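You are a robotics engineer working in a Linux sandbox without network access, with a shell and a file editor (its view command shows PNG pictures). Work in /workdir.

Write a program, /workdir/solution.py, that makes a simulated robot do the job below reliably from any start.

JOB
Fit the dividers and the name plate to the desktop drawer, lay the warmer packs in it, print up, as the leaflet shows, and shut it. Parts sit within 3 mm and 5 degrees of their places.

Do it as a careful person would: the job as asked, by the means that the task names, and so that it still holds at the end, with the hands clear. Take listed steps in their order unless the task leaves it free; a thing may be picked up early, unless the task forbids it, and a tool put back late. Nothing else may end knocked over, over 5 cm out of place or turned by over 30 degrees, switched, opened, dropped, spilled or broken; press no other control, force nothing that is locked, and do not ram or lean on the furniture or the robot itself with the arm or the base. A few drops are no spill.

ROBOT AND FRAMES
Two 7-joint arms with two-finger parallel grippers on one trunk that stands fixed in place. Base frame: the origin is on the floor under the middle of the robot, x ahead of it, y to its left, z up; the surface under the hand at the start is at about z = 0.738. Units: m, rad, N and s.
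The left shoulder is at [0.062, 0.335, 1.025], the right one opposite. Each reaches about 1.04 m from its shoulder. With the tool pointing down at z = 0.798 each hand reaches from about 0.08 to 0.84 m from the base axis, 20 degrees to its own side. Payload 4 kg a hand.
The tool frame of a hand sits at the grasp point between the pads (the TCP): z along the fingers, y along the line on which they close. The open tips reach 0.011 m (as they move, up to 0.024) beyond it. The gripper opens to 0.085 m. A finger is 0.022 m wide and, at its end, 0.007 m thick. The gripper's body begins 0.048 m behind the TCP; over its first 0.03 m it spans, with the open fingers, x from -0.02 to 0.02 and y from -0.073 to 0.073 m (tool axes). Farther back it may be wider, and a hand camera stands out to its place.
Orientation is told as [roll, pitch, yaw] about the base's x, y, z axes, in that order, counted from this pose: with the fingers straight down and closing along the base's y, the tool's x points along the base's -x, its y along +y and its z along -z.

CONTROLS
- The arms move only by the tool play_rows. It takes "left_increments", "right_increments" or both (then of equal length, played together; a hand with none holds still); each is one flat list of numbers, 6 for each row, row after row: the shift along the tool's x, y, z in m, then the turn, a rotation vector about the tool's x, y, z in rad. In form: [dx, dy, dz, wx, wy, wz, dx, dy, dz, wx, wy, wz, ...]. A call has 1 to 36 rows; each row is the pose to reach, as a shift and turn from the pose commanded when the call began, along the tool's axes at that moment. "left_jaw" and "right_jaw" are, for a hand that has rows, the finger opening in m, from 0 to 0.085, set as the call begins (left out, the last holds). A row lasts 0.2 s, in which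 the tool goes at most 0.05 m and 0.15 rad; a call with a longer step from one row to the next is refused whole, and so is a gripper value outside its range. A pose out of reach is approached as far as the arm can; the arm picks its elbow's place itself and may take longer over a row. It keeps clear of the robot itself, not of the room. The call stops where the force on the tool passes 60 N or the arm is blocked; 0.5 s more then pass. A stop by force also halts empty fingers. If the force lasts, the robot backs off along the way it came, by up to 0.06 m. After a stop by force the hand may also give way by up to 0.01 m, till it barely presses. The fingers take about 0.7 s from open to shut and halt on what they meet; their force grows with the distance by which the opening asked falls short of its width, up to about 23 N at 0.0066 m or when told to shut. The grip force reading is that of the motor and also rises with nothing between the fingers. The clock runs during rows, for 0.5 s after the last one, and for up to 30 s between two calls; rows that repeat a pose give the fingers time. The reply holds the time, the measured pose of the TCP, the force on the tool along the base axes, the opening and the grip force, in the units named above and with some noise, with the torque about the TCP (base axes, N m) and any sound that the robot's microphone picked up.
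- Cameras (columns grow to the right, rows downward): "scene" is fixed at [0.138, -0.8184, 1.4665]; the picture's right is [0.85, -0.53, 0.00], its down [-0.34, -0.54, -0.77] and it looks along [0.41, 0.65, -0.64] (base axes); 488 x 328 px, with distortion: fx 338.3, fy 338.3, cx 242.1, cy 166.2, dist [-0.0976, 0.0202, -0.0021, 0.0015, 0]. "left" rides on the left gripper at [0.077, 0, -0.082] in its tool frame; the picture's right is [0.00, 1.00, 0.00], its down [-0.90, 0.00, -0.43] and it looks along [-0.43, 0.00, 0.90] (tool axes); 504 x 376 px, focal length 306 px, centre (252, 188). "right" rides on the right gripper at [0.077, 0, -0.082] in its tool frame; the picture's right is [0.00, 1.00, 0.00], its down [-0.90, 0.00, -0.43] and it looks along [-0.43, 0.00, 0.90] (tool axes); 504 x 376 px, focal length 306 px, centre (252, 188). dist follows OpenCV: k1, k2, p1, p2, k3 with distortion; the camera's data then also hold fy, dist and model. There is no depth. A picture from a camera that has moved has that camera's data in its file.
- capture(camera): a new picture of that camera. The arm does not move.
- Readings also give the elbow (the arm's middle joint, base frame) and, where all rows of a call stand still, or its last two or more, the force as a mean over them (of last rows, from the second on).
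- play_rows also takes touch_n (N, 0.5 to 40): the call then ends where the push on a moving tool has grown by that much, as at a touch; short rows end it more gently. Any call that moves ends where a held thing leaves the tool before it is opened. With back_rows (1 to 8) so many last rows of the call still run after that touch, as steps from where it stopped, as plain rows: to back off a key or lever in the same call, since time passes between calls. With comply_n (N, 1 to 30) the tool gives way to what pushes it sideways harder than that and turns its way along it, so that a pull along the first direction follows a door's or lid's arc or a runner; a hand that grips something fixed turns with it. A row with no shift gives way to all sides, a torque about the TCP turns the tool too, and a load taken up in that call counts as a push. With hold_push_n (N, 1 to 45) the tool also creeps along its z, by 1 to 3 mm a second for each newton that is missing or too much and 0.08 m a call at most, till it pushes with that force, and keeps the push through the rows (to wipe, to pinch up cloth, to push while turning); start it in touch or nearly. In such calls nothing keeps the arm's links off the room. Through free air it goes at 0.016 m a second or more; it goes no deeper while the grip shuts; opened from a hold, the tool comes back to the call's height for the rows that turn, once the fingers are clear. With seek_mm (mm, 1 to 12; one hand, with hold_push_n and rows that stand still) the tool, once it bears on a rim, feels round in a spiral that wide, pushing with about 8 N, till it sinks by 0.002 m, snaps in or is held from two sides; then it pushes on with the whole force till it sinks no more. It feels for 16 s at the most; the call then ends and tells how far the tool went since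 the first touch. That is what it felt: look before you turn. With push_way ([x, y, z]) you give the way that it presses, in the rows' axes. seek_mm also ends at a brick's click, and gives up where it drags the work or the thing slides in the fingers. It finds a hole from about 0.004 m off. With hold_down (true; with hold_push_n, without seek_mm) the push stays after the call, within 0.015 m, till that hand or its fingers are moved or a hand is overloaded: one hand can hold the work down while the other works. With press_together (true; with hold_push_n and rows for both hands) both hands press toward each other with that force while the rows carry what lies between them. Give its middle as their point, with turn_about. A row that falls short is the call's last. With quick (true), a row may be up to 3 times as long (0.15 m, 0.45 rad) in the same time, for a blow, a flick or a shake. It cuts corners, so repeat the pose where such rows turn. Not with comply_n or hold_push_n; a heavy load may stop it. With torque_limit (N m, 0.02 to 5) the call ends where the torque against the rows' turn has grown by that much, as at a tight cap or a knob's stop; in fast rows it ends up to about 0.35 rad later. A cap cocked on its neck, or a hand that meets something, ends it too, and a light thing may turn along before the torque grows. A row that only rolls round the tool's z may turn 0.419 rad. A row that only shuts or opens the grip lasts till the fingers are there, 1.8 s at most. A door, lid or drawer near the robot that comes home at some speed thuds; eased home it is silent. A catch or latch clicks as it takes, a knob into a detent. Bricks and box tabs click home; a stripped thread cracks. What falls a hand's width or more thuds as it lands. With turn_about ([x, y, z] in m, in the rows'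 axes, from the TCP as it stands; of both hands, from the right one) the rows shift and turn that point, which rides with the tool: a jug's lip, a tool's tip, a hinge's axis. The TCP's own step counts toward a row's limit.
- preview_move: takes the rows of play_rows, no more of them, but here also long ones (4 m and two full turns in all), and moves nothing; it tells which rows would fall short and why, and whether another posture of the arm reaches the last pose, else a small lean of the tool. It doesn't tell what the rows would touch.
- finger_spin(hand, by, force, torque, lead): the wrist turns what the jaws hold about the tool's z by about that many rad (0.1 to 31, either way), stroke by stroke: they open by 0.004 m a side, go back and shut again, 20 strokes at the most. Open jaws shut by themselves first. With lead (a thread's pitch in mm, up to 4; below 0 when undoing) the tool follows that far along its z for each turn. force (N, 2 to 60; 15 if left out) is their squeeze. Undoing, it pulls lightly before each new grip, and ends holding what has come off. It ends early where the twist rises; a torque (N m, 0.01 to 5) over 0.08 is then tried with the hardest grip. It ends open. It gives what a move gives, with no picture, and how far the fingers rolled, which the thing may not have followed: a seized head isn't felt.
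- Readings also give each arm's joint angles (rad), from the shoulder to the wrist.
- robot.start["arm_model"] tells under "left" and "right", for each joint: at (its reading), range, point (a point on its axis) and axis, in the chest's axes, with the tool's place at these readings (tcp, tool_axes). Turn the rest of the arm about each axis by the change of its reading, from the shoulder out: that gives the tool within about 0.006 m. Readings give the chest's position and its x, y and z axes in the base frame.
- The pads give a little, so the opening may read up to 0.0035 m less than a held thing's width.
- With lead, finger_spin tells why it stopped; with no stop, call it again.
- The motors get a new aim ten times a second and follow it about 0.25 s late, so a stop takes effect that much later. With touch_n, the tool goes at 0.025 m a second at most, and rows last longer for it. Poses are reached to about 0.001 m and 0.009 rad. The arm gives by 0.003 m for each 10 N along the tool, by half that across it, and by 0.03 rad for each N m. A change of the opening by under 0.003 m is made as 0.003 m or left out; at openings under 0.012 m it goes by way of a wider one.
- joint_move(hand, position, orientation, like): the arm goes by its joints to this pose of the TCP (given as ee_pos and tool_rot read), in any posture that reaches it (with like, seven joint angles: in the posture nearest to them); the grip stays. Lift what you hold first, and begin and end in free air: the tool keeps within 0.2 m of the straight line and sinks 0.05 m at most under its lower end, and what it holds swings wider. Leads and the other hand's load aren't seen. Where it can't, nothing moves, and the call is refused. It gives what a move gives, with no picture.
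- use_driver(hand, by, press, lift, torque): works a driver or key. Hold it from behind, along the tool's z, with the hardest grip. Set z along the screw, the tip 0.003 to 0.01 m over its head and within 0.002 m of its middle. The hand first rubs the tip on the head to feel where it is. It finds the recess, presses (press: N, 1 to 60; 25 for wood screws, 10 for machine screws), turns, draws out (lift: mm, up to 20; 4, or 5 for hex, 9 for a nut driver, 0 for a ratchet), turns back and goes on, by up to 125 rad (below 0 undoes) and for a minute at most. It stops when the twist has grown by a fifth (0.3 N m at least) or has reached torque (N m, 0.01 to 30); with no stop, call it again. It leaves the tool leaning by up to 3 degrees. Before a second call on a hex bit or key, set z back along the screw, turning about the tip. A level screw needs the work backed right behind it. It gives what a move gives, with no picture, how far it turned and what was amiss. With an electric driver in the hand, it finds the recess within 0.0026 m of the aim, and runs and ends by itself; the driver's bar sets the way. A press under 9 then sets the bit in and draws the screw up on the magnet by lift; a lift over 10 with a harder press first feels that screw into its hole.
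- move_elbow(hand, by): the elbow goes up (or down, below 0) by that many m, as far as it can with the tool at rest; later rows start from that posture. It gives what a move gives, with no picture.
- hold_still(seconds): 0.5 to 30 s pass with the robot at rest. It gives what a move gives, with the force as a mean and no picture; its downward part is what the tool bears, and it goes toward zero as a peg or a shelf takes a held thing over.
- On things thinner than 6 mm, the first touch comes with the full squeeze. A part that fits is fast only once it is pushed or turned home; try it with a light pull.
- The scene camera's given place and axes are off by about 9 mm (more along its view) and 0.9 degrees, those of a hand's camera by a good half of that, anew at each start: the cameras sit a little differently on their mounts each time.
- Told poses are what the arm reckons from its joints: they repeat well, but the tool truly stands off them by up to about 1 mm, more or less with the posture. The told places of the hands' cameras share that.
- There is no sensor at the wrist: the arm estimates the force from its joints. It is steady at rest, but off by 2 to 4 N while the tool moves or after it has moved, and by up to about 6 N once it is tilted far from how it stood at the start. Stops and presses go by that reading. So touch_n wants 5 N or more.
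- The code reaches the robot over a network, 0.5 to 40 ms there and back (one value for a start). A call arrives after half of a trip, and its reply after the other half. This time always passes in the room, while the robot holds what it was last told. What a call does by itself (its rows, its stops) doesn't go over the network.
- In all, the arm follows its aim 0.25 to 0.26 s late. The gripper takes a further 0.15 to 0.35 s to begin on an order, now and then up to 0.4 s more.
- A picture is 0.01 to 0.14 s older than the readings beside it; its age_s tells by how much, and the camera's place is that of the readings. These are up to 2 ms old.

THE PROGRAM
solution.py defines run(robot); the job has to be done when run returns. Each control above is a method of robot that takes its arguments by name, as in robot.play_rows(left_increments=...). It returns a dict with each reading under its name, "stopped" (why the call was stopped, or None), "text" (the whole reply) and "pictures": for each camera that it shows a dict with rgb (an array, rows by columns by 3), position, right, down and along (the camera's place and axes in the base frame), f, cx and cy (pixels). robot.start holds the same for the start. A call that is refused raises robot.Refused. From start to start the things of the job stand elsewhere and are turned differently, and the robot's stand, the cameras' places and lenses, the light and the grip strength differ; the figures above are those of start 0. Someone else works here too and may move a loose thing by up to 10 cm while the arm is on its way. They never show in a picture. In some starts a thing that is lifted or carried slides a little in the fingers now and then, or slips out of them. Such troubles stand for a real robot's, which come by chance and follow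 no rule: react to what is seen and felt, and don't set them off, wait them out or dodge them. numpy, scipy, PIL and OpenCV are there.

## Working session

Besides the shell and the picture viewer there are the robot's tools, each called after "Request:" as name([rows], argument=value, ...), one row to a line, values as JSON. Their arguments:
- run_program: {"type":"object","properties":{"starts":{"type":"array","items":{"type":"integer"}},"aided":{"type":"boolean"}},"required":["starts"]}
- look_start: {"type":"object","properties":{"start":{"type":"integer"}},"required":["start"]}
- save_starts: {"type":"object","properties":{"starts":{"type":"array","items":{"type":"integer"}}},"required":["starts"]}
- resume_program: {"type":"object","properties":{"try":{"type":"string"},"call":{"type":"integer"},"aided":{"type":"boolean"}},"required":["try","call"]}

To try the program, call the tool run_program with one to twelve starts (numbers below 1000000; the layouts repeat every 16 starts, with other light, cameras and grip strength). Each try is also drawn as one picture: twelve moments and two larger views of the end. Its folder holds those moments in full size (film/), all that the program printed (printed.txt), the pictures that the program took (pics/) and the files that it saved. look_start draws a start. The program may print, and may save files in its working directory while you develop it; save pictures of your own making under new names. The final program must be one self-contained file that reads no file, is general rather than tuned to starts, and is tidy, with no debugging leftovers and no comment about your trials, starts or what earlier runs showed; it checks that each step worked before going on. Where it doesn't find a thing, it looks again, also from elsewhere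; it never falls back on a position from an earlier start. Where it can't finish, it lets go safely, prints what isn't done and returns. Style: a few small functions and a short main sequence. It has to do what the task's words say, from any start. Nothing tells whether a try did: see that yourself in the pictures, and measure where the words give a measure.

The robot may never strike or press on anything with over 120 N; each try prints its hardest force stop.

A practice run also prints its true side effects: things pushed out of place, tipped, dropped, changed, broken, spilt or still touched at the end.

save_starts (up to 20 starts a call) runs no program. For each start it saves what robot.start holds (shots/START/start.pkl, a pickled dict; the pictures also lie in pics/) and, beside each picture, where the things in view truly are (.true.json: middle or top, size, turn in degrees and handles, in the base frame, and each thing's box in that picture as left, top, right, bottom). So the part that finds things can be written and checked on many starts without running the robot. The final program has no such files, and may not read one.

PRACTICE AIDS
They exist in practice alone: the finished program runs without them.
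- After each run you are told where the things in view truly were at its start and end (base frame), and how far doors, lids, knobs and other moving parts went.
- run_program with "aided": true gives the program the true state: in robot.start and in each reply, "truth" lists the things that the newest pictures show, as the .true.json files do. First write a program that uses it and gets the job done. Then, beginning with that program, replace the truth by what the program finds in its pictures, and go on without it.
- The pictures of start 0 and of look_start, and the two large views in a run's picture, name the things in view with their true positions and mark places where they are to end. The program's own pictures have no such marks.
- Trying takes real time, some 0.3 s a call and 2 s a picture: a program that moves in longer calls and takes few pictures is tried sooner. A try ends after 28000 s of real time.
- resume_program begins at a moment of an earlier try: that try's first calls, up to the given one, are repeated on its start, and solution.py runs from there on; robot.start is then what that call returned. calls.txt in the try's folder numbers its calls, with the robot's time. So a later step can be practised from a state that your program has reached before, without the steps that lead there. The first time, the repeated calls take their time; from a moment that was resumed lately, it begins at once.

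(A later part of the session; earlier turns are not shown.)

```bash
cd /workdir && sh b.sh && wc -l src/*.py && cat b.sh x.sh m.sh l.sh && cat src/e_take.py src/f_parts.py
```

```text
  255 src/a_geometry.py
  320 src/b_vision.py
  166 src/c_arm.py
  150 src/d_job.py
   31 src/dev.py
   77 src/dev2.py
  155 src/e_take.py
  264 src/f_parts.py
  113 src/g_packs.py
   64 src/z_main.py
 1595 total
cd /workdir && cat src/[a-z]_*.py src/dev.py src/dev2.py > solution.py && python -c "import solution"
# x.sh "config" : dev build with deliberate drops
echo "$1" > cfg.py; cat src/[a-z]_*.py ex9.py cfg.py src/dev.py src/dev2.py > solution.py; python -c "import solution"
p=$(ls runs | tail -1 | cut -c1-3)
for d in runs/${1:-$p}*; do echo $d; grep "DROP\|RETRY\|CRASH\|FALLEN\| drag [a-s]\|offer\|studied" $d/notes.txt | grep -v "dev drop" | sed 's/ divider//; s/RETRY [a-z_]*_[a-z]*/R/; s/\([0-9]\)\.[0-9]\([] ]\)/\1\2/g' | cut -c1-100; python ev.py $(basename $d) | head -1; done
d=runs/$(ls runs | tail -1); cut -c1-170 $d/notes.txt | grep -v "calibrated\|measure drawer\| opening\| side " | head -${1:-60}; python ev.py | grep -v RETRY
# ---------------------------------------------------------------- taking things

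# The tool's pose in the thing's frame (hold) and for picking, the thing's pose in its seat, its width between
# the fingers, how far they reach down its sides, and their opening as they come.
Grasp = collections.namedtuple("Grasp", "cost thing hold pick seat width depth opening")


def is_lying(thing):
    return thing.shape is not PACK and thing.pose[2, 2] < 0.7


def upper_side(thing):
    """The middle of the thing's upper side, in its own frame, with z outward."""
    if is_lying(thing):
        return turn(x=-np.copysign(PI / 2, thing.pose[2, 1])) @ shift(z=thing.shape.half[1])
    return shift(z=thing.shape.half[2])


def grips(thing):
    """Where the fingertips may go, from the middle of the thing's upper side. They close along y."""
    if thing.shape is PACK:
        return [shift(x, 0, -depth) for x in span(0.03, 0.015) for depth in (0.014, 0.008)]
    if thing.shape is PLATE:
        return [turn(z=PI / 2)] if is_lying(thing) else [shift(z=-0.0055)]
    if is_lying(thing):
        return [shift(x) for x in span(thing.shape.half[0] - 0.015, 0.0135) if abs(x) > 0.05]
    return [shift(x, 0, -0.019) for x in ([0] if thing.shape is LONG else [0.021, -0.021])]


def twist(arm, tool):
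    """How far the wrist is from the middle of its range."""
    return abs(yaw_and_lean(tool)[0] - arm.easy_yaw(tool[:3, 3]))


def can_lift(arm, tool):
    return arm.reaches(tool) and arm.reaches(shift(z=0.08) @ tool) and twist(arm, tool) < 2.7


def has_room(grasp, obstacles):
    margins = {0, is_lying(grasp.thing) * (grasp.opening - grasp.width) / 2}
    return not any(inside(apply(grasp.pick, hand_points(grasp.opening + margin)), obstacles) for margin in margins)


def plan_grasp(arm, thing, seats, obstacles):
    """Chooses how to hold a thing so that the arm reaches both it and one of the seats, leaning as little as can be.

    Gives None if there is no room for the fingers.
    """
    grasps, top = [], upper_side(thing)
    pitches, leans = (span(0.2, 0.1), [0]) if is_lying(thing) else (span(0.6, 0.05), np.arange(0, 0.3, 0.04))
    for grip, flip, pitch in itertools.product(grips(thing), (0, PI), pitches):
        width, depth = 2 * thing.shape.half @ abs(top @ grip)[:3, 1], -grip[2, 3]
        hold = top @ grip @ shift(z=0.011 * abs(np.sin(pitch))) @ turn(y=pitch) @ turn(z=flip) @ DOWN @ shift(z=-tip_reach(width))
        for lean in leans:
            pick = arm.leant(thing.pose @ hold, (thing.pose @ top @ grip)[:3, 3], lean)
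            if can_lift(arm, pick):
                cost = abs(pitch) + 4 * lean + 20 * abs(grip[0, 3]) - 150 * depth + between(hold, np.eye(4))[0, 3]
                grasps += [Grasp(cost + max(1.2, twist(arm, pick), twist(arm, seat @ hold)) - (10 + 50 * is_lying(thing)) * spare,
                                 thing, hold, pick, seat, width, depth, width + spare)
                           for seat in seats or [thing.pose] if can_lift(arm, seat @ hold) for spare in (0.014, 0.008, 0.003)]
                break
    return next((grasp for grasp in sorted(grasps, key=lambda grasp: grasp.cost) if has_room(grasp, obstacles)), None)


def apart(a, b, shape):
    """How far the ends of a shape are from each other in two poses."""
    ends = shape.half * [[1, 0, 0], [-1, 0, 0]]
    return np.linalg.norm(apply(a, ends) - apply(b, ends), axis=1).max()


def close_in(bench, arm, thing, seats, locate):
    """Comes down till just over the thing, measuring it anew on the way. Gives the grasp."""
    low = False
    for _ in range(8):
        grasp, before = plan_grasp(arm, thing, seats, bench.obstacles() + [bench.other(arm).hand]), thing.pose
        if grasp is None:
            raise NoRoom(f"the fingers cannot get at the {thing.name}")
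        hover = grasp.pick @ shift(z=-grasp.depth - (0.012 if low else 0.052))
        arm.travel(hover, 0 if low else bench.height(0.1), jaw=grasp.opening if low else grasp.opening + 0.01)
        locate(bench, arm, thing, arm.look())
        note("located", thing.name, between(before, thing.pose), yaw_and_lean(grasp.pick)[1].round(2), grasp.opening)
        steady = apart(before, thing.pose, thing.shape) < (0.004 if low else 0.015)
        if steady and low:
            return grasp._replace(pick=thing.pose @ between(before, grasp.pick))
        low = steady
    raise Trouble(f"the views of the {thing.name} do not agree")


def take(bench, arm, thing, seats, locate):
    """Grips the thing. Beside a part that lies flat, the fingers first feel for what it lies on. Gives the grasp."""
    grasp = close_in(bench, arm, thing, seats, locate)
    arm.move(grasp.pick @ shift(z=-grasp.depth - 0.006), 0.05)
    deeper, speed = (0.007, 0.008) if is_lying(thing) else (0, 0.025)
    if not arm.slide(grasp.pick @ shift(z=deeper), speed, touch_n=7):
        note("touch", between(grasp.pick, arm.pose), arm.read("ft_force"))
        if between(grasp.pick, arm.pose)[2, 3] < -0.4 * grasp.depth:
            raise NoRoom(f"the fingers meet something beside the {thing.name}")
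        arm.slide(arm.pose @ shift(z=tip_reach(grasp.opening) - tip_reach(grasp.width)), speed)
    opening = arm.grip(grasp.width - 0.007)
    note("grip", opening, arm.read("grasp_force"), arm.read("ft_force"), between(grasp.pick, arm.pose))
    if not max(grasp.width - 0.004, 0.0012) < opening < grasp.width + 0.003:
        raise Trouble(f"the {thing.name} is not in the fingers")
    sunk = shift(z=between(grasp.pick, arm.aim)[2, 3])
    arm.load = grasp._replace(hold=grasp.hold @ sunk, pick=grasp.pick @ sunk)
    return arm.load


def plan_drag(bench, arm, thing, seats):
    """The shortest drag that brings a thing to where it can be gripped: the tool's pose on it, the move, the opening."""
    top, half, opening = thing.pose @ upper_side(thing), thing.shape.half, min(thing.shape.half[0], 0.04)
    obstacles, frame = bench.obstacles(), bench.drawer.pose
    rim = apply(thing.pose, [half * (x, y, z) for x in span(0.95, 0.05) for y in (-0.85, 0.85) for z in (-0.85, 0.85)])
    rim = np.array([point for point in rim + [0, 0, 0.003] if not inside([point], obstacles)]).reshape(-1, 3)
    moves = [level(top) @ shift(x, y) @ turn(z=yaw) @ np.linalg.inv(level(top)) for x in span(0.12, 0.015) for y in span(0.048, 0.008)
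             for yaw in (0, wrap(2 * (heading(frame) - heading(top))) / 2)]
    moves = sorted((move for move in moves if gap(move @ top, top) > 0.005), key=lambda move: apart(move @ top, top, thing.shape))
    moves = [at_height(pose, top[2, 3]) @ np.linalg.inv(level(top)) for seat in PACK_SEATS for pose in both_ways(bench, seat)
             if thing.shape is PACK and apart(pose, thing.pose, PACK) < 0.03] + moves
    tools = [level(top) @ shift(x, y, tip_reach(opening)) @ turn(z=side) @ DOWN for side in (PI / 2, -PI / 2)
             for x in span(half[0] - opening, 0.015) for y in (0, 0.008, -0.008)]
    tools.sort(key=lambda tool: abs(between(top, tool)[:2, 3]) @ [1, 5] + 0.002 * twist(arm, tool))
    hand = hand_points(opening) - [0, 0, 0.002]

    def passes(points, move):
        return not inside(np.vstack(np.linspace(points, apply(move, points), 12)), obstacles)

    for move in moves:
        there = Thing(thing.name, thing.shape, move @ thing.pose)
        if between(frame, there.pose)[0, 3] > FRONT_X - 0.035 and passes(rim, move):
            grasp = plan_grasp(arm, there, seats, obstacles)
            if grasp and (thing.shape is PACK or grasp.opening > grasp.width + 0.01):
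                for tool in tools:
                    if arm.reaches(tool) and arm.reaches(move @ tool) and passes(apply(tool, hand), move):
                        return tool, move, opening
    raise Trouble(f"the fingers cannot get at the {thing.name}")


def drag_clear(bench, arm, thing, seats):
    """Slides a thing that lies too close to others with the fingertips, spread along it and pressed on its top."""
    tool, move, opening = plan_drag(bench, arm, thing, seats)
    note("drag", thing.name, between(bench.drawer.pose, thing.pose), between(bench.drawer.pose, move @ thing.pose))
    arm.travel(shift(z=0.03) @ tool, bench.height(0.11), jaw=opening)
    arm.slide(shift(z=-0.008) @ tool, 0.012, touch_n=6)
    note("drag touch", between(tool, arm.pose), between(tool, arm.aim), arm.read("ft_force"))
    arm.slide(at_height(move @ tool, arm.aim[2, 3]), 0.015, hold_push_n=6)
    note("dragged", between(move @ tool, arm.pose), arm.read("ft_force"))
    arm.aim = arm.pose
    arm.slide(shift(z=0.04) @ arm.aim)
    thing.pose = move @ thing.pose


def both_ways(bench, seat):
    return [bench.drawer.pose @ seat.pose @ turn(z=swap) for swap in (0, PI)]


# ---------------------------------------------------------------- dividers and name plate

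def find_parts(bench):
    arm, tray = bench.left, Thing("tray", FULL_TRAY, None)
    for x, y in ((0.08, 0.35), (0.0, 0.45), (0.2, 0.4)):
        tray.pose = bench.drawer.pose @ shift(x, y, TABLE_Z)
        view = bench.view_drawer(arm, (x - 0.02, y, 0), 0.48)
        share = search(tray, [view], (0.2, 0.15, 0, 0, 0, 0.5), ON_TABLE)
        note("tray", share, tray.pose)
        if share > 0.6:
            bench.place_tray(at_height(tray.pose, bench.height(TABLE_Z)))
            return
    raise Trouble("the divider tray is not to be seen")


def levelled(part):
    return level(part.pose @ upper_side(part)) @ np.linalg.inv(upper_side(part))


def locate_part(bench, arm, part, view):
    others = bench.known()
    if is_lying(part):
        share = search(part, [view], (0, 0, 0.002, 0, 0.01, 0), (0.001,) + FLAT[1:], others)
    else:
        share = search(part, [view], (0, 0.006, 0, 0, 0, 0.2 if bench.other(arm).load else 0.03), IN_STAND, others)
        if (abs(part.pose[2, :2]) < (0.0015 / part.shape.half[0], 0.12)).all():
            part.pose = levelled(part)
    note("part", share)
    if share < 0.4:
        raise Trouble(f"the {part.name} is not where it was")


def find_in_stand(bench, arm, part):
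    view = arm.look_at(part.pose[:3, 3], 0.15 + 1.4 * part.shape.half[0], heading(bench.tray.pose) + PI, 0.1, bench.height(0.13))
    locate_part(bench, arm, part, view)
    align_ends(part, [view], 0.012, bench.waiting + [bench.tray])


def survey(bench):
    """Views of the whole way from the seats to the stands, always from the same places."""
    park(bench.right)
    return [bench.view_drawer(bench.left, (x, y, 0), 0.4, slant=slant)
            for x, y, slant in ((-0.04, -0.02, -0.3), (-0.02, 0.16, 0), (0.02, 0.3, 0))]


def find_change(bench, part, views):
    """The likeliest pose of a part that has come to lie anywhere since the survey before it was picked."""
    half, known, finds = part.shape.half, bench.known(), []
    for view, earlier in zip(views, bench.surveyed):
        view.keep_changes(earlier, bench.height(0))
    for flat, floor in itertools.product((True, False), (TABLE_Z + 0.003, 0, WALL_TOP / 2, WALL_TOP)):
        found = Thing(part.name, part.shape, bench.drawer.pose @ shift(0.04, 0.15, floor + half[2 - flat]) @ turn(x=flat * PI / 2))
        search(found, views, (0.24, 0, 0.4, 0, 1.8, 0) if flat else (0.24, 0.4, 0, 0, 0, 1.8), FIXED)
        search(found, views, (0.6 * half[0], 0.012, 0.012, 0.9, 0.02 / half[0], 0.02 / half[0]), TUMBLED)
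        align_ends(found, views, 0.6 * half[0], known)
        share = fit(found, views, TUMBLED, known, (2.5, 1.5))
        shown = [len(outline(view, found, known)[0]) / len(part.shape.points) for view in views]
        fresh = np.dot(shown, [scan(found, view, found.pose[None], 0, known)[0] for view in views]) / (sum(shown) + 0.1)
        if apply(found.pose, part.shape.points)[:, 2].min() > bench.height(TABLE_Z - 0.005):
            finds.append((share + fresh, found.pose))
    merit, pose = max(finds, key=lambda find: find[0], default=(0, None))
    note("change", merit)
    return pose if merit > 1.1 else part.pose


def study_part(bench, part):
    """Measures a part that may lie any way, from several sides. Shadows run beside its edges, so it tries many fits."""
    views, known = bench.look_round(bench.left, part, 0.22 + part.shape.half[0]), bench.known()
    trials, finds = [(part.pose @ shift(0, y) @ turn(x=roll), TUMBLED) for y in span(0.004, 0.004) for roll in span(0.3, 0.3)], []
    if is_lying(part):
        trials += [(at_height(levelled(part), bench.height(floor) + part.shape.half[1]), FLAT) for floor in FLOORS]
    for (pose, freedom), z in itertools.product(trials, span(0.008, 0.004)):
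        part.pose = pose @ shift(z=z)
        finds.append((fit(part, views, freedom, known, (2.5, 1.5)) + 0.08 * (freedom is FLAT), part.pose, freedom))
    _, part.pose, freedom = max(finds, key=lambda find: find[0])
    align_ends(part, views, 0.012, known)
    note("way up", np.array([sum(likeness(part, pose, view, known) for view in views) for pose in (part.pose, part.pose @ turn(x=PI))]))
    part.pose = max((part.pose, part.pose @ turn(x=PI)),
                    key=lambda pose: sum(likeness(part, pose, view, known) for view in views) + 0.02 * pose[2, 2])
    share = fit(part, views, freedom, known, [1.5])
    note("FALLEN", part.name, share, between(bench.drawer.pose, part.pose))
    if share < 0.7:
        raise Trouble(f"the {part.name} is not to be seen")


def find_fallen(bench, part):
    """Seeks a lost part: in its stand, wherever the scene has changed, and else where it was last."""
    views, tray = survey(bench), Thing("tray", TRAY, bench.tray.pose)
    if search(tray, views, (0.01, 0.01, 0, 0, 0, 0.04), SLIDING, bench.known()) > 0.5:
        bench.place_tray(tray.pose)
    stood = Thing(part.name, part.shape, bench.tray.pose @ STANDS[-1 - len(bench.waiting)].pose)
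    in_stand = search(stood, views, (0.02, 0.003, 0.003, 0.15, 0.05, 0.03), TUMBLED, bench.known()) > 0.78
    part.pose = stood.pose if in_stand else find_change(bench, part, views)
    study_part(bench, part)


def plan_handover(bench, giver, taker, seats):
    """Where to hold out a part so that the other hand can take it from its upper edge."""
    part, hold, hand = giver.load.thing, giver.load.hold, giver.hand
    poses = [shift(x, y, bench.height(0.2)) @ turn(z=yaw) @ turn(x=roll) for x in (0.5, 0.44) for y in (0, 0.1, -0.1)
             for yaw in span(PI, PI / 12) for roll in (0.75, -0.75, 0.45, -0.45)]
    offers = []
    for pose in poses:
        hand.pose = pose @ hold
        if hand.pose[2, 2] < 0 and hand.pose[1, 2] < -0.3 and can_lift(giver, hand.pose):
            grasp = plan_grasp(taker, Thing(part.name, part.shape, pose), seats, [hand])
            if grasp:
                offers.append((grasp.cost + max(1.2, twist(giver, hand.pose)) + hand.pose[1, 2], pose))
    if not offers:
        raise Trouble(f"the {part.name} cannot be handed over")
    return min(offers, key=lambda offer: offer[0])[1]


def hand_over(bench, giver, taker, seat):
    """A part that lay flat is held by its edges; the other hand takes it by its faces, so that it can be fitted."""
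    giver.rise(bench.height(0.13), speed=0.12)
    park(giver, 0.12)
    look_over(bench, taker)
    slide_drawer(bench, TRAVEL)
    park(taker)
    part, hold = giver.load.thing, giver.load.hold
    giver.move(plan_handover(bench, giver, taker, both_ways(bench, seat)) @ hold, 0.12)
    part.pose = giver.pose @ np.linalg.inv(hold)
    note("offer", part.pose, giver.read("joint angles"))
    grasp = take(bench, taker, part, both_ways(bench, seat), locate_part)
    taker.load = grasp._replace(pick=grasp.seat @ grasp.hold)
    giver.release(giver.load.width + 0.012)
    giver.slide(giver.aim @ shift(z=-0.07))
    park(giver)


def pick_part(bench, part, seat):
    """Gets the part upright into one hand, which it gives."""
    arm, seats = bench.left, [] if is_lying(part) else both_ways(bench, seat)
    try:
        take(bench, arm, part, seats, locate_part)
    except NoRoom:
        drag_clear(bench, arm, part, seats)
        raise
    arm.slide(shift(z=0.025) @ arm.aim)
    if seats:
        return arm
    hand_over(bench, arm, bench.right, seat)
    return bench.right


def watch(bench, arm, seat):
    """Sets the arm's camera where it sees the seat from the front and from its own side."""
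    distance, yaw = (0.3, 0.6) if seat.shape is PLATE else (0.39, 1.05)
    point = apply(bench.drawer.pose @ seat.pose, (0, 0, 0.03))
    arm.travel(viewpoint(point, distance, heading(bench.drawer.pose) - arm.sign * yaw, 0.85), bench.height(0.2), jaw=WIDE)


class Watcher:
    """The camera of an arm at rest, with its place made to agree with the drawer's pose as the other arm sees it."""

    def __init__(self, bench, arm, part):
        self.first, seen = arm.look(), Thing("drawer", bench.drawer.shape, bench.drawer.pose)
        share = fit(seen, [self.first], (0.002, 0.002, 0.002, 0.003, 0.003, 0.004), bench.contents() + [part])
        note("side", share, between(bench.drawer.pose, seen.pose))
        self.correction = bench.drawer.pose @ np.linalg.inv(seen.pose)
        self.first.told = self.correction @ self.first.told

    def look(self):
        view = self.first.arm.look()
        view.told = self.correction @ view.told
        return view


def insert(bench, arm, part, seat, hold):
    """Lowers the held part into its guides. If an end catches, which tilts the part, it lifts it and aims anew."""
    entry, checked, released = (0.021, 0.0165, 0.0165) if part.shape is PLATE else (0.034, 0.02, -0.001)
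    along, clear_of_front = 0.0, 0.005 * (part.shape is PLATE)
    for across in (0, 0, 0.0012, -0.0012, 0.002, -0.002):
        arm.move(bench.drawer.pose @ shift(-clear_of_front, 0, entry + 0.028) @ seat @ hold, 0.08)
        part.pose = p0 = arm.pose @ np.linalg.inv(hold)
        own = arm.look()
        measure_drawer(bench, [own], [part])
        things, watcher = [bench.drawer] + bench.contents(), Watcher(bench, bench.other(arm), part)
        search(part, [own, watcher.first], (0, 0, 0.01, 0, 0.15, 0), (0,) + IN_HAND[1:], things)
        align_ends(part, [own, watcher.first], 0.01, things)
        share = fit(part, [own, watcher.first], IN_HAND, things, [1.5])
        note("in hand", share, between(p0, part.pose))
        if share < 0.6:
            raise Trouble(f"the {part.name} is not to be seen in the fingers")
        hold, goal = between(part.pose, arm.pose), bench.drawer.pose @ seat
        free = all(arm.slide(goal @ shift(along, across, z) @ hold, 0.02, touch_n=10) for z in (entry + 0.004, checked))
        part.pose = meant = arm.pose @ np.linalg.inv(hold)
        share = search(part, [watcher.look()], (0, 0, 0.012, 0, 0.2, 0), (0.0005, 0.0005, 0.005, 0, 0.05, 0), things)
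        slip = to_six(between(meant, part.pose))
        note("entered", share, between(meant, part.pose), between(goal @ shift(along, across, checked), meant), arm.read("ft_force"))
        if free and share > 0.6 and slip[2] + abs(slip[4]) * part.shape.half[0] < 0.001 + 0.3 * (entry - checked):
            arm.slide(shift(z=released - checked) @ at_height(arm.pose, arm.aim[2, 3]), 0.015, touch_n=10)
            note("down", between(goal, arm.pose @ np.linalg.inv(hold)), arm.read("ft_force"))
            return watcher
        note("RETRY insert")
        hold, along = between(part.pose, arm.pose), along + 0.0008 * np.sign(slip[4])
        arm.slide(shift(z=0.02) @ arm.aim)
    raise Trouble(f"the {part.name} does not go into its guides")


def is_seated(bench, part, goal, view):
    part.pose = goal
    if part.shape is PLATE:
        note("SEATED", part.name, read_name(view, goal))
        return read_name(view, goal) > 0.55
    share = fit(part, [view], IN_SEAT, [bench.drawer] + bench.contents(), (2.5, 1.5))
    note("SEATED", part.name, share, between(goal, part.pose))
    return share > 0.72 and apart(goal, part.pose, part.shape) < 0.003


def fit_part(bench, seat):
    """Takes the next part from its stand with one hand and seats it, while the other hand's camera watches."""
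    if bench.loose:
        part = bench.loose
        park(bench.right)
        look_over(bench, bench.left)
        slide_drawer(bench, TRAVEL)
        find_fallen(bench, part)
        if not is_lying(part) and min(apart(pose, part.pose, part.shape) for pose in both_ways(bench, seat)) < 0.002:
            return bench.tick_off(seat)
    else:
        slide_drawer(bench, TRAVEL)
        bench.surveyed = survey(bench)
        part = bench.loose = bench.waiting.pop(0)
        find_in_stand(bench, bench.left, part)
    arm = pick_part(bench, part, seat)
    grasp = arm.load
    watch(bench, bench.other(arm), seat)
    arm.travel(shift(z=0.07) @ grasp.seat @ grasp.hold, (grasp.seat @ grasp.hold)[2, 3] + 0.08, speed=0.12)
    place = between(bench.drawer.pose, grasp.seat)
    watcher = insert(bench, arm, part, place, grasp.hold)
    arm.release(0.015)
    arm.slide(shift(z=0.05) @ arm.aim)
    views = [arm.look(), watcher.look()]
    measure_drawer(bench, views, [Thing(part.name, part.shape, bench.drawer.pose @ place)])
    if not is_seated(bench, part, bench.drawer.pose @ place, views[1]):
        raise Trouble(f"the {part.name} does not sit in its place")
    return bench.tick_off(seat)


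def press_home(bench, arm, x, y, z):
    """Presses down on a point of the drawer's frame with shut fingers. Gives how much too high they stay."""
    tool = bench.drawer.pose @ shift(x, y, z + tip_reach(0)) @ turn(z=PI) @ DOWN
    arm.travel(shift(z=0.025) @ tool, bench.height(0.09), jaw=0)
    for push in (8, 25):
        arm.slide(shift(z=-0.0004 * push) @ tool, 0.012, touch_n=push)
        high = arm.pose[2, 3] - tool[2, 3]
        note("press", high, arm.read("ft_force"))
        if high < 0.002:
            break
    arm.slide(shift(z=0.03) @ tool)
    return high


def press_dividers(bench):
    """Fingers that brush a divider can draw it up, so all are pressed down where they cross."""
    for y in GUIDES_Y[::-1]:
        arm = bench.left if apply(bench.drawer.pose, (0, y, 0))[1] > -0.1 else bench.right
        park(bench.other(arm))
        if press_home(bench, arm, 0, y, 0.032) > 0.003:
            raise Trouble("a divider does not go down")
```

```bash
cd /workdir && cat src/d_job.py src/z_main.py src/dev.py src/dev2.py
```

```text
# ---------------------------------------------------------------- the drawer

class Bench:
    """The two arms, and what is known of the things before them."""

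    def __init__(self, robot):
        readings = dict(robot.start)
        self.left, self.right = Arm(robot, "left", readings), Arm(robot, "right", readings)
        self.drawer, self.case = Thing("drawer", DRAWER, None), Thing("case", CASE, None)
        self.tray = Thing("tray", TRAY, None)
        self.waiting, self.packs, self.fitted = STANDS, [], []
        self.loose = self.surveyed = None

    def height(self, z):
        """The height in the base frame of a level in the drawer's frame."""
        return self.drawer.pose[2, 3] + z

    @property
    def opening(self):
        return np.clip(between(self.drawer.pose, self.case.pose)[0, 3] - CASE_X + TRAVEL, 0, TRAVEL)

    def align_case(self):
        self.case.pose = self.drawer.pose @ shift(between(self.drawer.pose, self.case.pose)[0, 3])

    def contents(self):
        """The case and all that has been put in the drawer, where they now are."""
        return [self.case] + [Thing(t.name, t.shape, self.drawer.pose @ t.pose) for t in self.fitted]

    def tick_off(self, seat):
        self.fitted.append(seat)
        self.loose = None

    def place_tray(self, pose):
        self.tray.pose = pose
        self.waiting = [Thing(t.name, t.shape, pose @ t.pose) for t in STANDS[len(STANDS) - len(self.waiting):]]

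    def other(self, arm):
        return self.right if arm is self.left else self.left

    def known(self):
        return [self.drawer, self.tray] + self.contents() + self.waiting

    def obstacles(self):
        return self.known() + self.packs + [Thing("table", TABLE, self.drawer.pose)]

    def view_drawer(self, arm, point, distance, yaw=PI, slant=0.0):
        """A view of a point that is given in the drawer's frame."""
        return arm.look_at(apply(self.drawer.pose, point), distance, heading(self.drawer.pose) + yaw, slant, self.height(0.11))

    def look_round(self, arm, thing, distance):
        """Views of a thing from above and from both its long sides."""
        point = np.minimum(thing.pose[:3, 3], [2, 2, self.height(WALL_TOP)])
        across = min(heading(thing.pose) % PI + np.array([-0.5, 0.5, 1.5]) * PI, key=lambda yaw: abs(yaw - arm.easy_yaw(point)))
        return [arm.look_at(point, distance, across, slant, self.height(0.11)) for slant in (-0.35, 0.03, 0.42)]


def park(arm, speed=0.22):
    rest = shift(0.45, 0.44 * arm.sign, arm.shoulder[2]) @ turn(z=PI) @ DOWN
    if not np.allclose(arm.aim, rest, atol=0.02):
        arm.rise(arm.shoulder[2] - 0.08, speed=speed)
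        with contextlib.suppress(OutOfReach):
            arm.move(rest, speed)


def find_drawer(bench):
    arm, drawer, case = bench.right, bench.drawer, bench.case
    for x, y in ((0.55, 0.03), (0.5, -0.1), (0.5, 0.2), (0.62, 0.0)):
        drawer.pose = shift(x, y, 0.756)
        view = arm.look_at(drawer.pose[:3, 3], 0.45, PI, 0, 0)
        case.pose = drawer.pose @ shift(CASE_X - 0.04)
        share = search(drawer, [view], (0.12, 0.2, 0.01, 0, 0, 0.5), ON_TABLE, [case])
        note("drawer", share, drawer.pose)
        if share > 0.55:
            case.pose = drawer.pose @ shift(CASE_X - 0.07)
            search(case, [view], (0.08, 0, 0, 0, 0, 0), ALONG_X)
            return view
    raise Trouble("the drawer is not to be seen")


def calibrate_on_drawer(bench, arm, views):
    """Looks at the drawer from several sides, which tells both its place and the camera's on the hand."""
    near = 0.05 * arm.sign
    for farther, enough in ((0.0, 0.78), (-0.04, 0.6)):
        views = views + [bench.view_drawer(arm, (-0.015, y, 0.02), distance + farther, yaw, slant)
                         for y, distance, yaw, slant in ((0, 0.31, PI, -0.4), (0, 0.28, PI, 0.35),
                                                         (near - 0.09, 0.25, 1.5 * PI, CAMERA_TILT),
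                                                         (near + 0.09, 0.25, 0.5 * PI, CAMERA_TILT))]
        for _ in range(2):
            share = calibrate(arm, bench.drawer, views, [bench.case])
            bench.align_case()
            search(bench.case, views, (0.02, 0, 0, 0, 0, 0), ALONG_X, [bench.drawer])
        note("calibrated", arm.side, share, arm.mount, bench.drawer.pose, bench.opening)
        if share > enough:
            return
    raise Trouble(f"the {arm.side} camera's views of the drawer do not agree")


def measure_drawer(bench, views, others=()):
    """Brings the drawer's pose up to date: it slides at a light touch."""
    kept, slid = (Thing("drawer", bench.drawer.shape, bench.drawer.pose) for _ in range(2))
    others = bench.contents() + list(others)
    shares = fit(kept, views, SLIDING, others), search(slid, views, (0.015, 0.002, 0, 0, 0, 0), SLIDING, others) - 0.05
    note("measure drawer", views[0].arm.side, np.array(shares), between(bench.drawer.pose, kept.pose), between(bench.drawer.pose, slid.pose))
    if max(shares) > 0.5:
        bench.drawer.pose = (kept, slid)[np.argmax(shares)].pose


def look_over(bench, arm, others=()):
    """Measures the drawer and its case from above."""
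    view = bench.view_drawer(arm, (FRONT_X + bench.opening / 2, 0, 0.03), 0.3, slant=-0.1)
    measure_drawer(bench, [view], others)
    bench.align_case()
    fit(bench.case, [view], ALONG_X, [bench.drawer])
    note("opening", bench.opening)
    return view


def slide_drawer(bench, opening):
    """Takes the drawer by its handle and eases it to one of its stops, so that the catch cannot snatch it."""
    def handle(way, back=0.0):
        return (bench.drawer.pose @ shift(HANDLE_X + way, 0, HANDLE_Z) @ turn(y=-0.5) @ turn(z=arm.sign * PI / 2) @ DOWN
                @ shift(z=0.008 - back - tip_reach(HANDLE_BAR)))

    way = bench.opening - opening
    if abs(way) < 0.0018:
        return
    arm = bench.left if apply(bench.drawer.pose, (-0.3, 0, 0))[1] < 0 and not bench.left.load else bench.right
    park(bench.other(arm))
    arm.travel(handle(0, 0.03), bench.height(0.11), jaw=0.016)
    arm.approach(handle(0))
    if abs(arm.grip(0) - HANDLE_BAR) > 0.004:
        raise Trouble("the handle is not in the fingers")
    if abs(way) > 0.025:
        arm.slide(handle(way - np.sign(way) * 0.025), 0.025, touch_n=40)
    for beyond in np.arange(-0.001, 0.014, 0.0015):
        arm.slide(handle(way + np.sign(way) * beyond), 0.008)
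        moved, force = np.array([arm.pose[:3, 3] - handle(0)[:3, 3], arm.read("ft_force")]) @ bench.drawer.pose[:3, 0]
        note("slide", moved, way, force)
        if -np.sign(way) * force > (6 if abs(moved) > abs(way) - 0.0015 else 42) or abs(moved) > abs(way) + 0.004:
            break
    arm.slide(handle(moved), 0.008)
    arm.grip(0.016)
    arm.slide(handle(moved, 0.03), 0.03)
    bench.drawer.pose = bench.drawer.pose @ shift(moved)
    look_over(bench, arm)
    park(arm)
    if abs(bench.opening - opening) > 0.0018:
        raise Trouble("the drawer does not go all the way")


# ---------------------------------------------------------------- the job

def get_ready(bench):
    bench.left.unwind()
    bench.right.unwind()
    park(bench.left)
    calibrate_on_drawer(bench, bench.right, [find_drawer(bench)])
    park(bench.right)
    calibrate_on_drawer(bench, bench.left, [])
    find_parts(bench)


def check_cells(bench):
    bench.drawer.shape, bench.fitted = DIVIDED_DRAWER, []
    park(bench.left)
    look_over(bench, bench.right)


def let_go(bench):
    """Puts back whatever a hand still holds, and lifts the hands clear."""
    for arm in (bench.left, bench.right):
        with contextlib.suppress(Trouble):
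            if arm.load:
                arm.slide(shift(z=0.02) @ arm.pose)
                arm.travel(shift(z=0.03) @ arm.load.pick, bench.height(0.12), speed=0.12)
                arm.slide(arm.load.pick, 0.02, touch_n=8)
        if bench.drawer.pose is not None and arm.pose[2, 3] < bench.height(0.12):
            arm.aim = arm.pose
            arm.release(max(arm.read("opening") + 0.003, 0.016))
            arm.slide(arm.pose @ shift(z=-0.03), 0.03, touch_n=25)
            arm.slide(at_height(arm.pose, max(arm.pose[2, 3], bench.height(0.12))), 0.1)


def persist(bench, step, *details):
    """Does a step; after a mishap it lets go and begins the step anew."""
    for tries_left in range(5, -1, -1):
        try:
            return step(bench, *details)
        except Trouble as trouble:
            note("RETRY", step.__name__, trouble)
            let_go(bench)
            if not tries_left:
                raise


def run(robot):
    bench = Bench(robot)
    steps = ([("find the drawer and its parts", get_ready)]
             + [(f"fit the {seat.name}", fit_part, seat) for seat in DIVIDER_SEATS]
             + [("measure the cells", check_cells)]
             + [(f"lay a {seat.name}", lay_pack, seat.name) for seat in PACK_SEATS]
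             + [("press the dividers home", press_dividers), ("fit the name plate", fit_part, PLATE_SEAT),
                ("shut the drawer", slide_drawer, 0.0)])
    try:
        while steps:
            persist(bench, *steps[0][1:])
            steps.pop(0)
    except Trouble as trouble:
        print(f"Stopped: {trouble}. Not done: {', '.join(step[0] for step in steps)}.")
        if bench.loose:
            arm = bench.left if steps[0][1] is fit_part else bench.right
            park(bench.other(arm))
            arm.grip(WIDE)
            bench.look_round(arm, bench.loose, 0.36)

# ---- development wrapper
import pickle as _pk, time as _tm, traceback as _tb, sys as _sys
class _Rec:
    def __init__(s, robot):
        s._r = robot; s.start = robot.start; s.Refused = robot.Refused; s.log = [('start', {}, dict(robot.start), '')]
    def __getattr__(s, n):
        f = getattr(s._r, n)
        def call(**kw):
            r = f(**kw)
            s.log.append((n, kw, dict(r), '>'.join(x.name for x in _tb.extract_stack()[:-1] if x.filename == _sys._getframe().f_code.co_filename)))
            return r
        return call
_run = run
def run(robot):
    global _REC
    _REC = _Rec(robot)
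    try: _run(_REC)
    finally: _pk.dump(_REC.log, open('log.pkl', 'wb'))
def note(*a):
    def f(x):
        if isinstance(x, np.ndarray) and x.shape == (4, 4): return '[' + ' '.join('%.1f' % v for v in to_six(x) * 1000) + ']'
        if isinstance(x, np.ndarray): return '(' + ' '.join('%.3g' % v for v in x.ravel()) + ')'
        return '%.4g' % x if isinstance(x, (float, np.floating)) else str(x)
    s = '%d ' % len(_REC.log) + ' '.join(f(x) for x in a)
    open('notes.txt', 'a').write(s + '\n')

_run2 = run
def run(robot):
    try: _run2(robot)
    except Exception as e: note('CRASH', repr(e), '>'.join(x.name for x in _tb.extract_tb(e.__traceback__)), _tb.extract_tb(e.__traceback__)[-1].lineno)

_FITS = []
_look = Arm.look
def _look2(self):
    v = _look(self); v.call = len(_REC.log) - 1
    return v
Arm.look = _look2
def _sh(t):
    n = [k for k, v in globals().items() if v is t.shape and k.isupper()]
    return (t.name, n[0] if n else None, None if t.pose is None else t.pose.copy())
_depth = [0]
def _wrapfit(name):
    f = globals()[name]
    def g(thing, views, *a, **k):
        before = _sh(thing); _depth[0] += 1; t0 = _tm.process_time()
        try: share = f(thing, views, *a, **k)
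        finally: _depth[0] -= 1
        if not _depth[0]:
            n = 2 if name == 'search' else 1
            _FITS.append(dict(at=len(_REC.log), kind=name, before=before, after=thing.pose.copy(), share=share, args=a[:n],
                              others=[_sh(t) for t in (a[n] if len(a) > n else k.get('others', ()))], secs=_tm.process_time() - t0,
                              views=[(v.call, v.told.copy(), v.arm.mount.copy()) for v in views], by=_sys._getframe(1).f_code.co_name))
        return share
    globals()[name] = g
_wrapfit('fit'); _wrapfit('search')
_run3 = run
def run(robot):
    try: _run3(robot)
    finally: _pk.dump(_FITS, open('fits.pkl', 'wb'))

_SEATS = DIVIDER_SEATS + PACK_SEATS + [PLATE_SEAT]
def _enc(x):
    if isinstance(x, Thing):
        return ('seat', _SEATS.index(x)) if x in _SEATS else ('thing', x.name, _sh(x)[1], _enc(x.pose))
    if isinstance(x, View): return ('view', getattr(x, 'run', None), x.call)
    if isinstance(x, Grasp): return ('grasp', _enc(list(x)))
    if isinstance(x, np.ndarray): return ('np', x.tolist())
    if isinstance(x, list): return [_enc(v) for v in x]
    if isinstance(x, (Arm, Bench)): return {k: _enc(v) for k, v in vars(x).items() if k not in ('robot', 'readings')}
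    return x.item() if isinstance(x, np.generic) else x
def _dec(x, old=None):
    if isinstance(x, list): return [_dec(v) for v in x]
    if isinstance(x, dict):
        for k, v in x.items(): setattr(old, k, _dec(v, getattr(old, k, None)))
        return old
    if isinstance(x, tuple) and x[0] == 'grasp': return Grasp(*_dec(x[1]))
    if isinstance(x, tuple) and x[0] == 'view':
        import base64, zlib
        v = View(_pk.loads(zlib.decompress(base64.b64decode(x[3]))), _BENCH[0].left, []); v.run, v.call = x[1:3]; return v
    if isinstance(x, tuple): return _SEATS[x[1]] if x[0] == 'seat' else np.array(x[1]) if x[0] == 'np' else Thing(x[1], globals()[x[2]], _dec(x[3]))
    return x
_BENCH = []; _STEP = [0]; _RESUME = None; _nest = [0]
def _snap(bench, kind):
    rd = {k: v for k, v in bench.left.readings.items() if k not in ('pictures', 'truth', 'text')}
    open('snaps.txt', 'a').write(repr((len(_REC.log) - 1, kind, _STEP[0], _enc(bench), {k: np.asarray(v).tolist() for k, v in rd.items()})) + '\n')
_persist, _let_go = persist, let_go
def let_go(bench):
    _snap(bench, 'let_go'); _let_go(bench)
def persist(bench, step, *d):
    _STEP[0] += not _nest[0]
    if _RESUME and _STEP[0] < _RESUME[2]: return
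    if _RESUME and _STEP[0] >= _RESUME[2] + _RESUME[5]: return
    if _RESUME and _STEP[0] == _RESUME[2] and not _nest[0]:
        _BENCH[:] = [bench]; _dec(_RESUME[3], bench)
        for a in (bench.left, bench.right): a.load = a.load and a.load._replace(thing=bench.loose)
        for a in (bench.left, bench.right): note('calibrated', a.side, 1, a.mount, bench.drawer.pose)
        if _RESUME[1] == 'let_go': let_go(bench)
    def w(bench, *d):
        _snap(bench, 'step'); return step(bench, *d)
    w.__name__ = step.__name__; _nest[0] += 1
    try: return _persist(bench, w, *d)
    finally: _nest[0] -= 1
_run4 = run
def run(robot):
    if _RESUME:
        for k, v in _RESUME[4].items(): robot.start.setdefault(k, v)
    _run4(robot)
```

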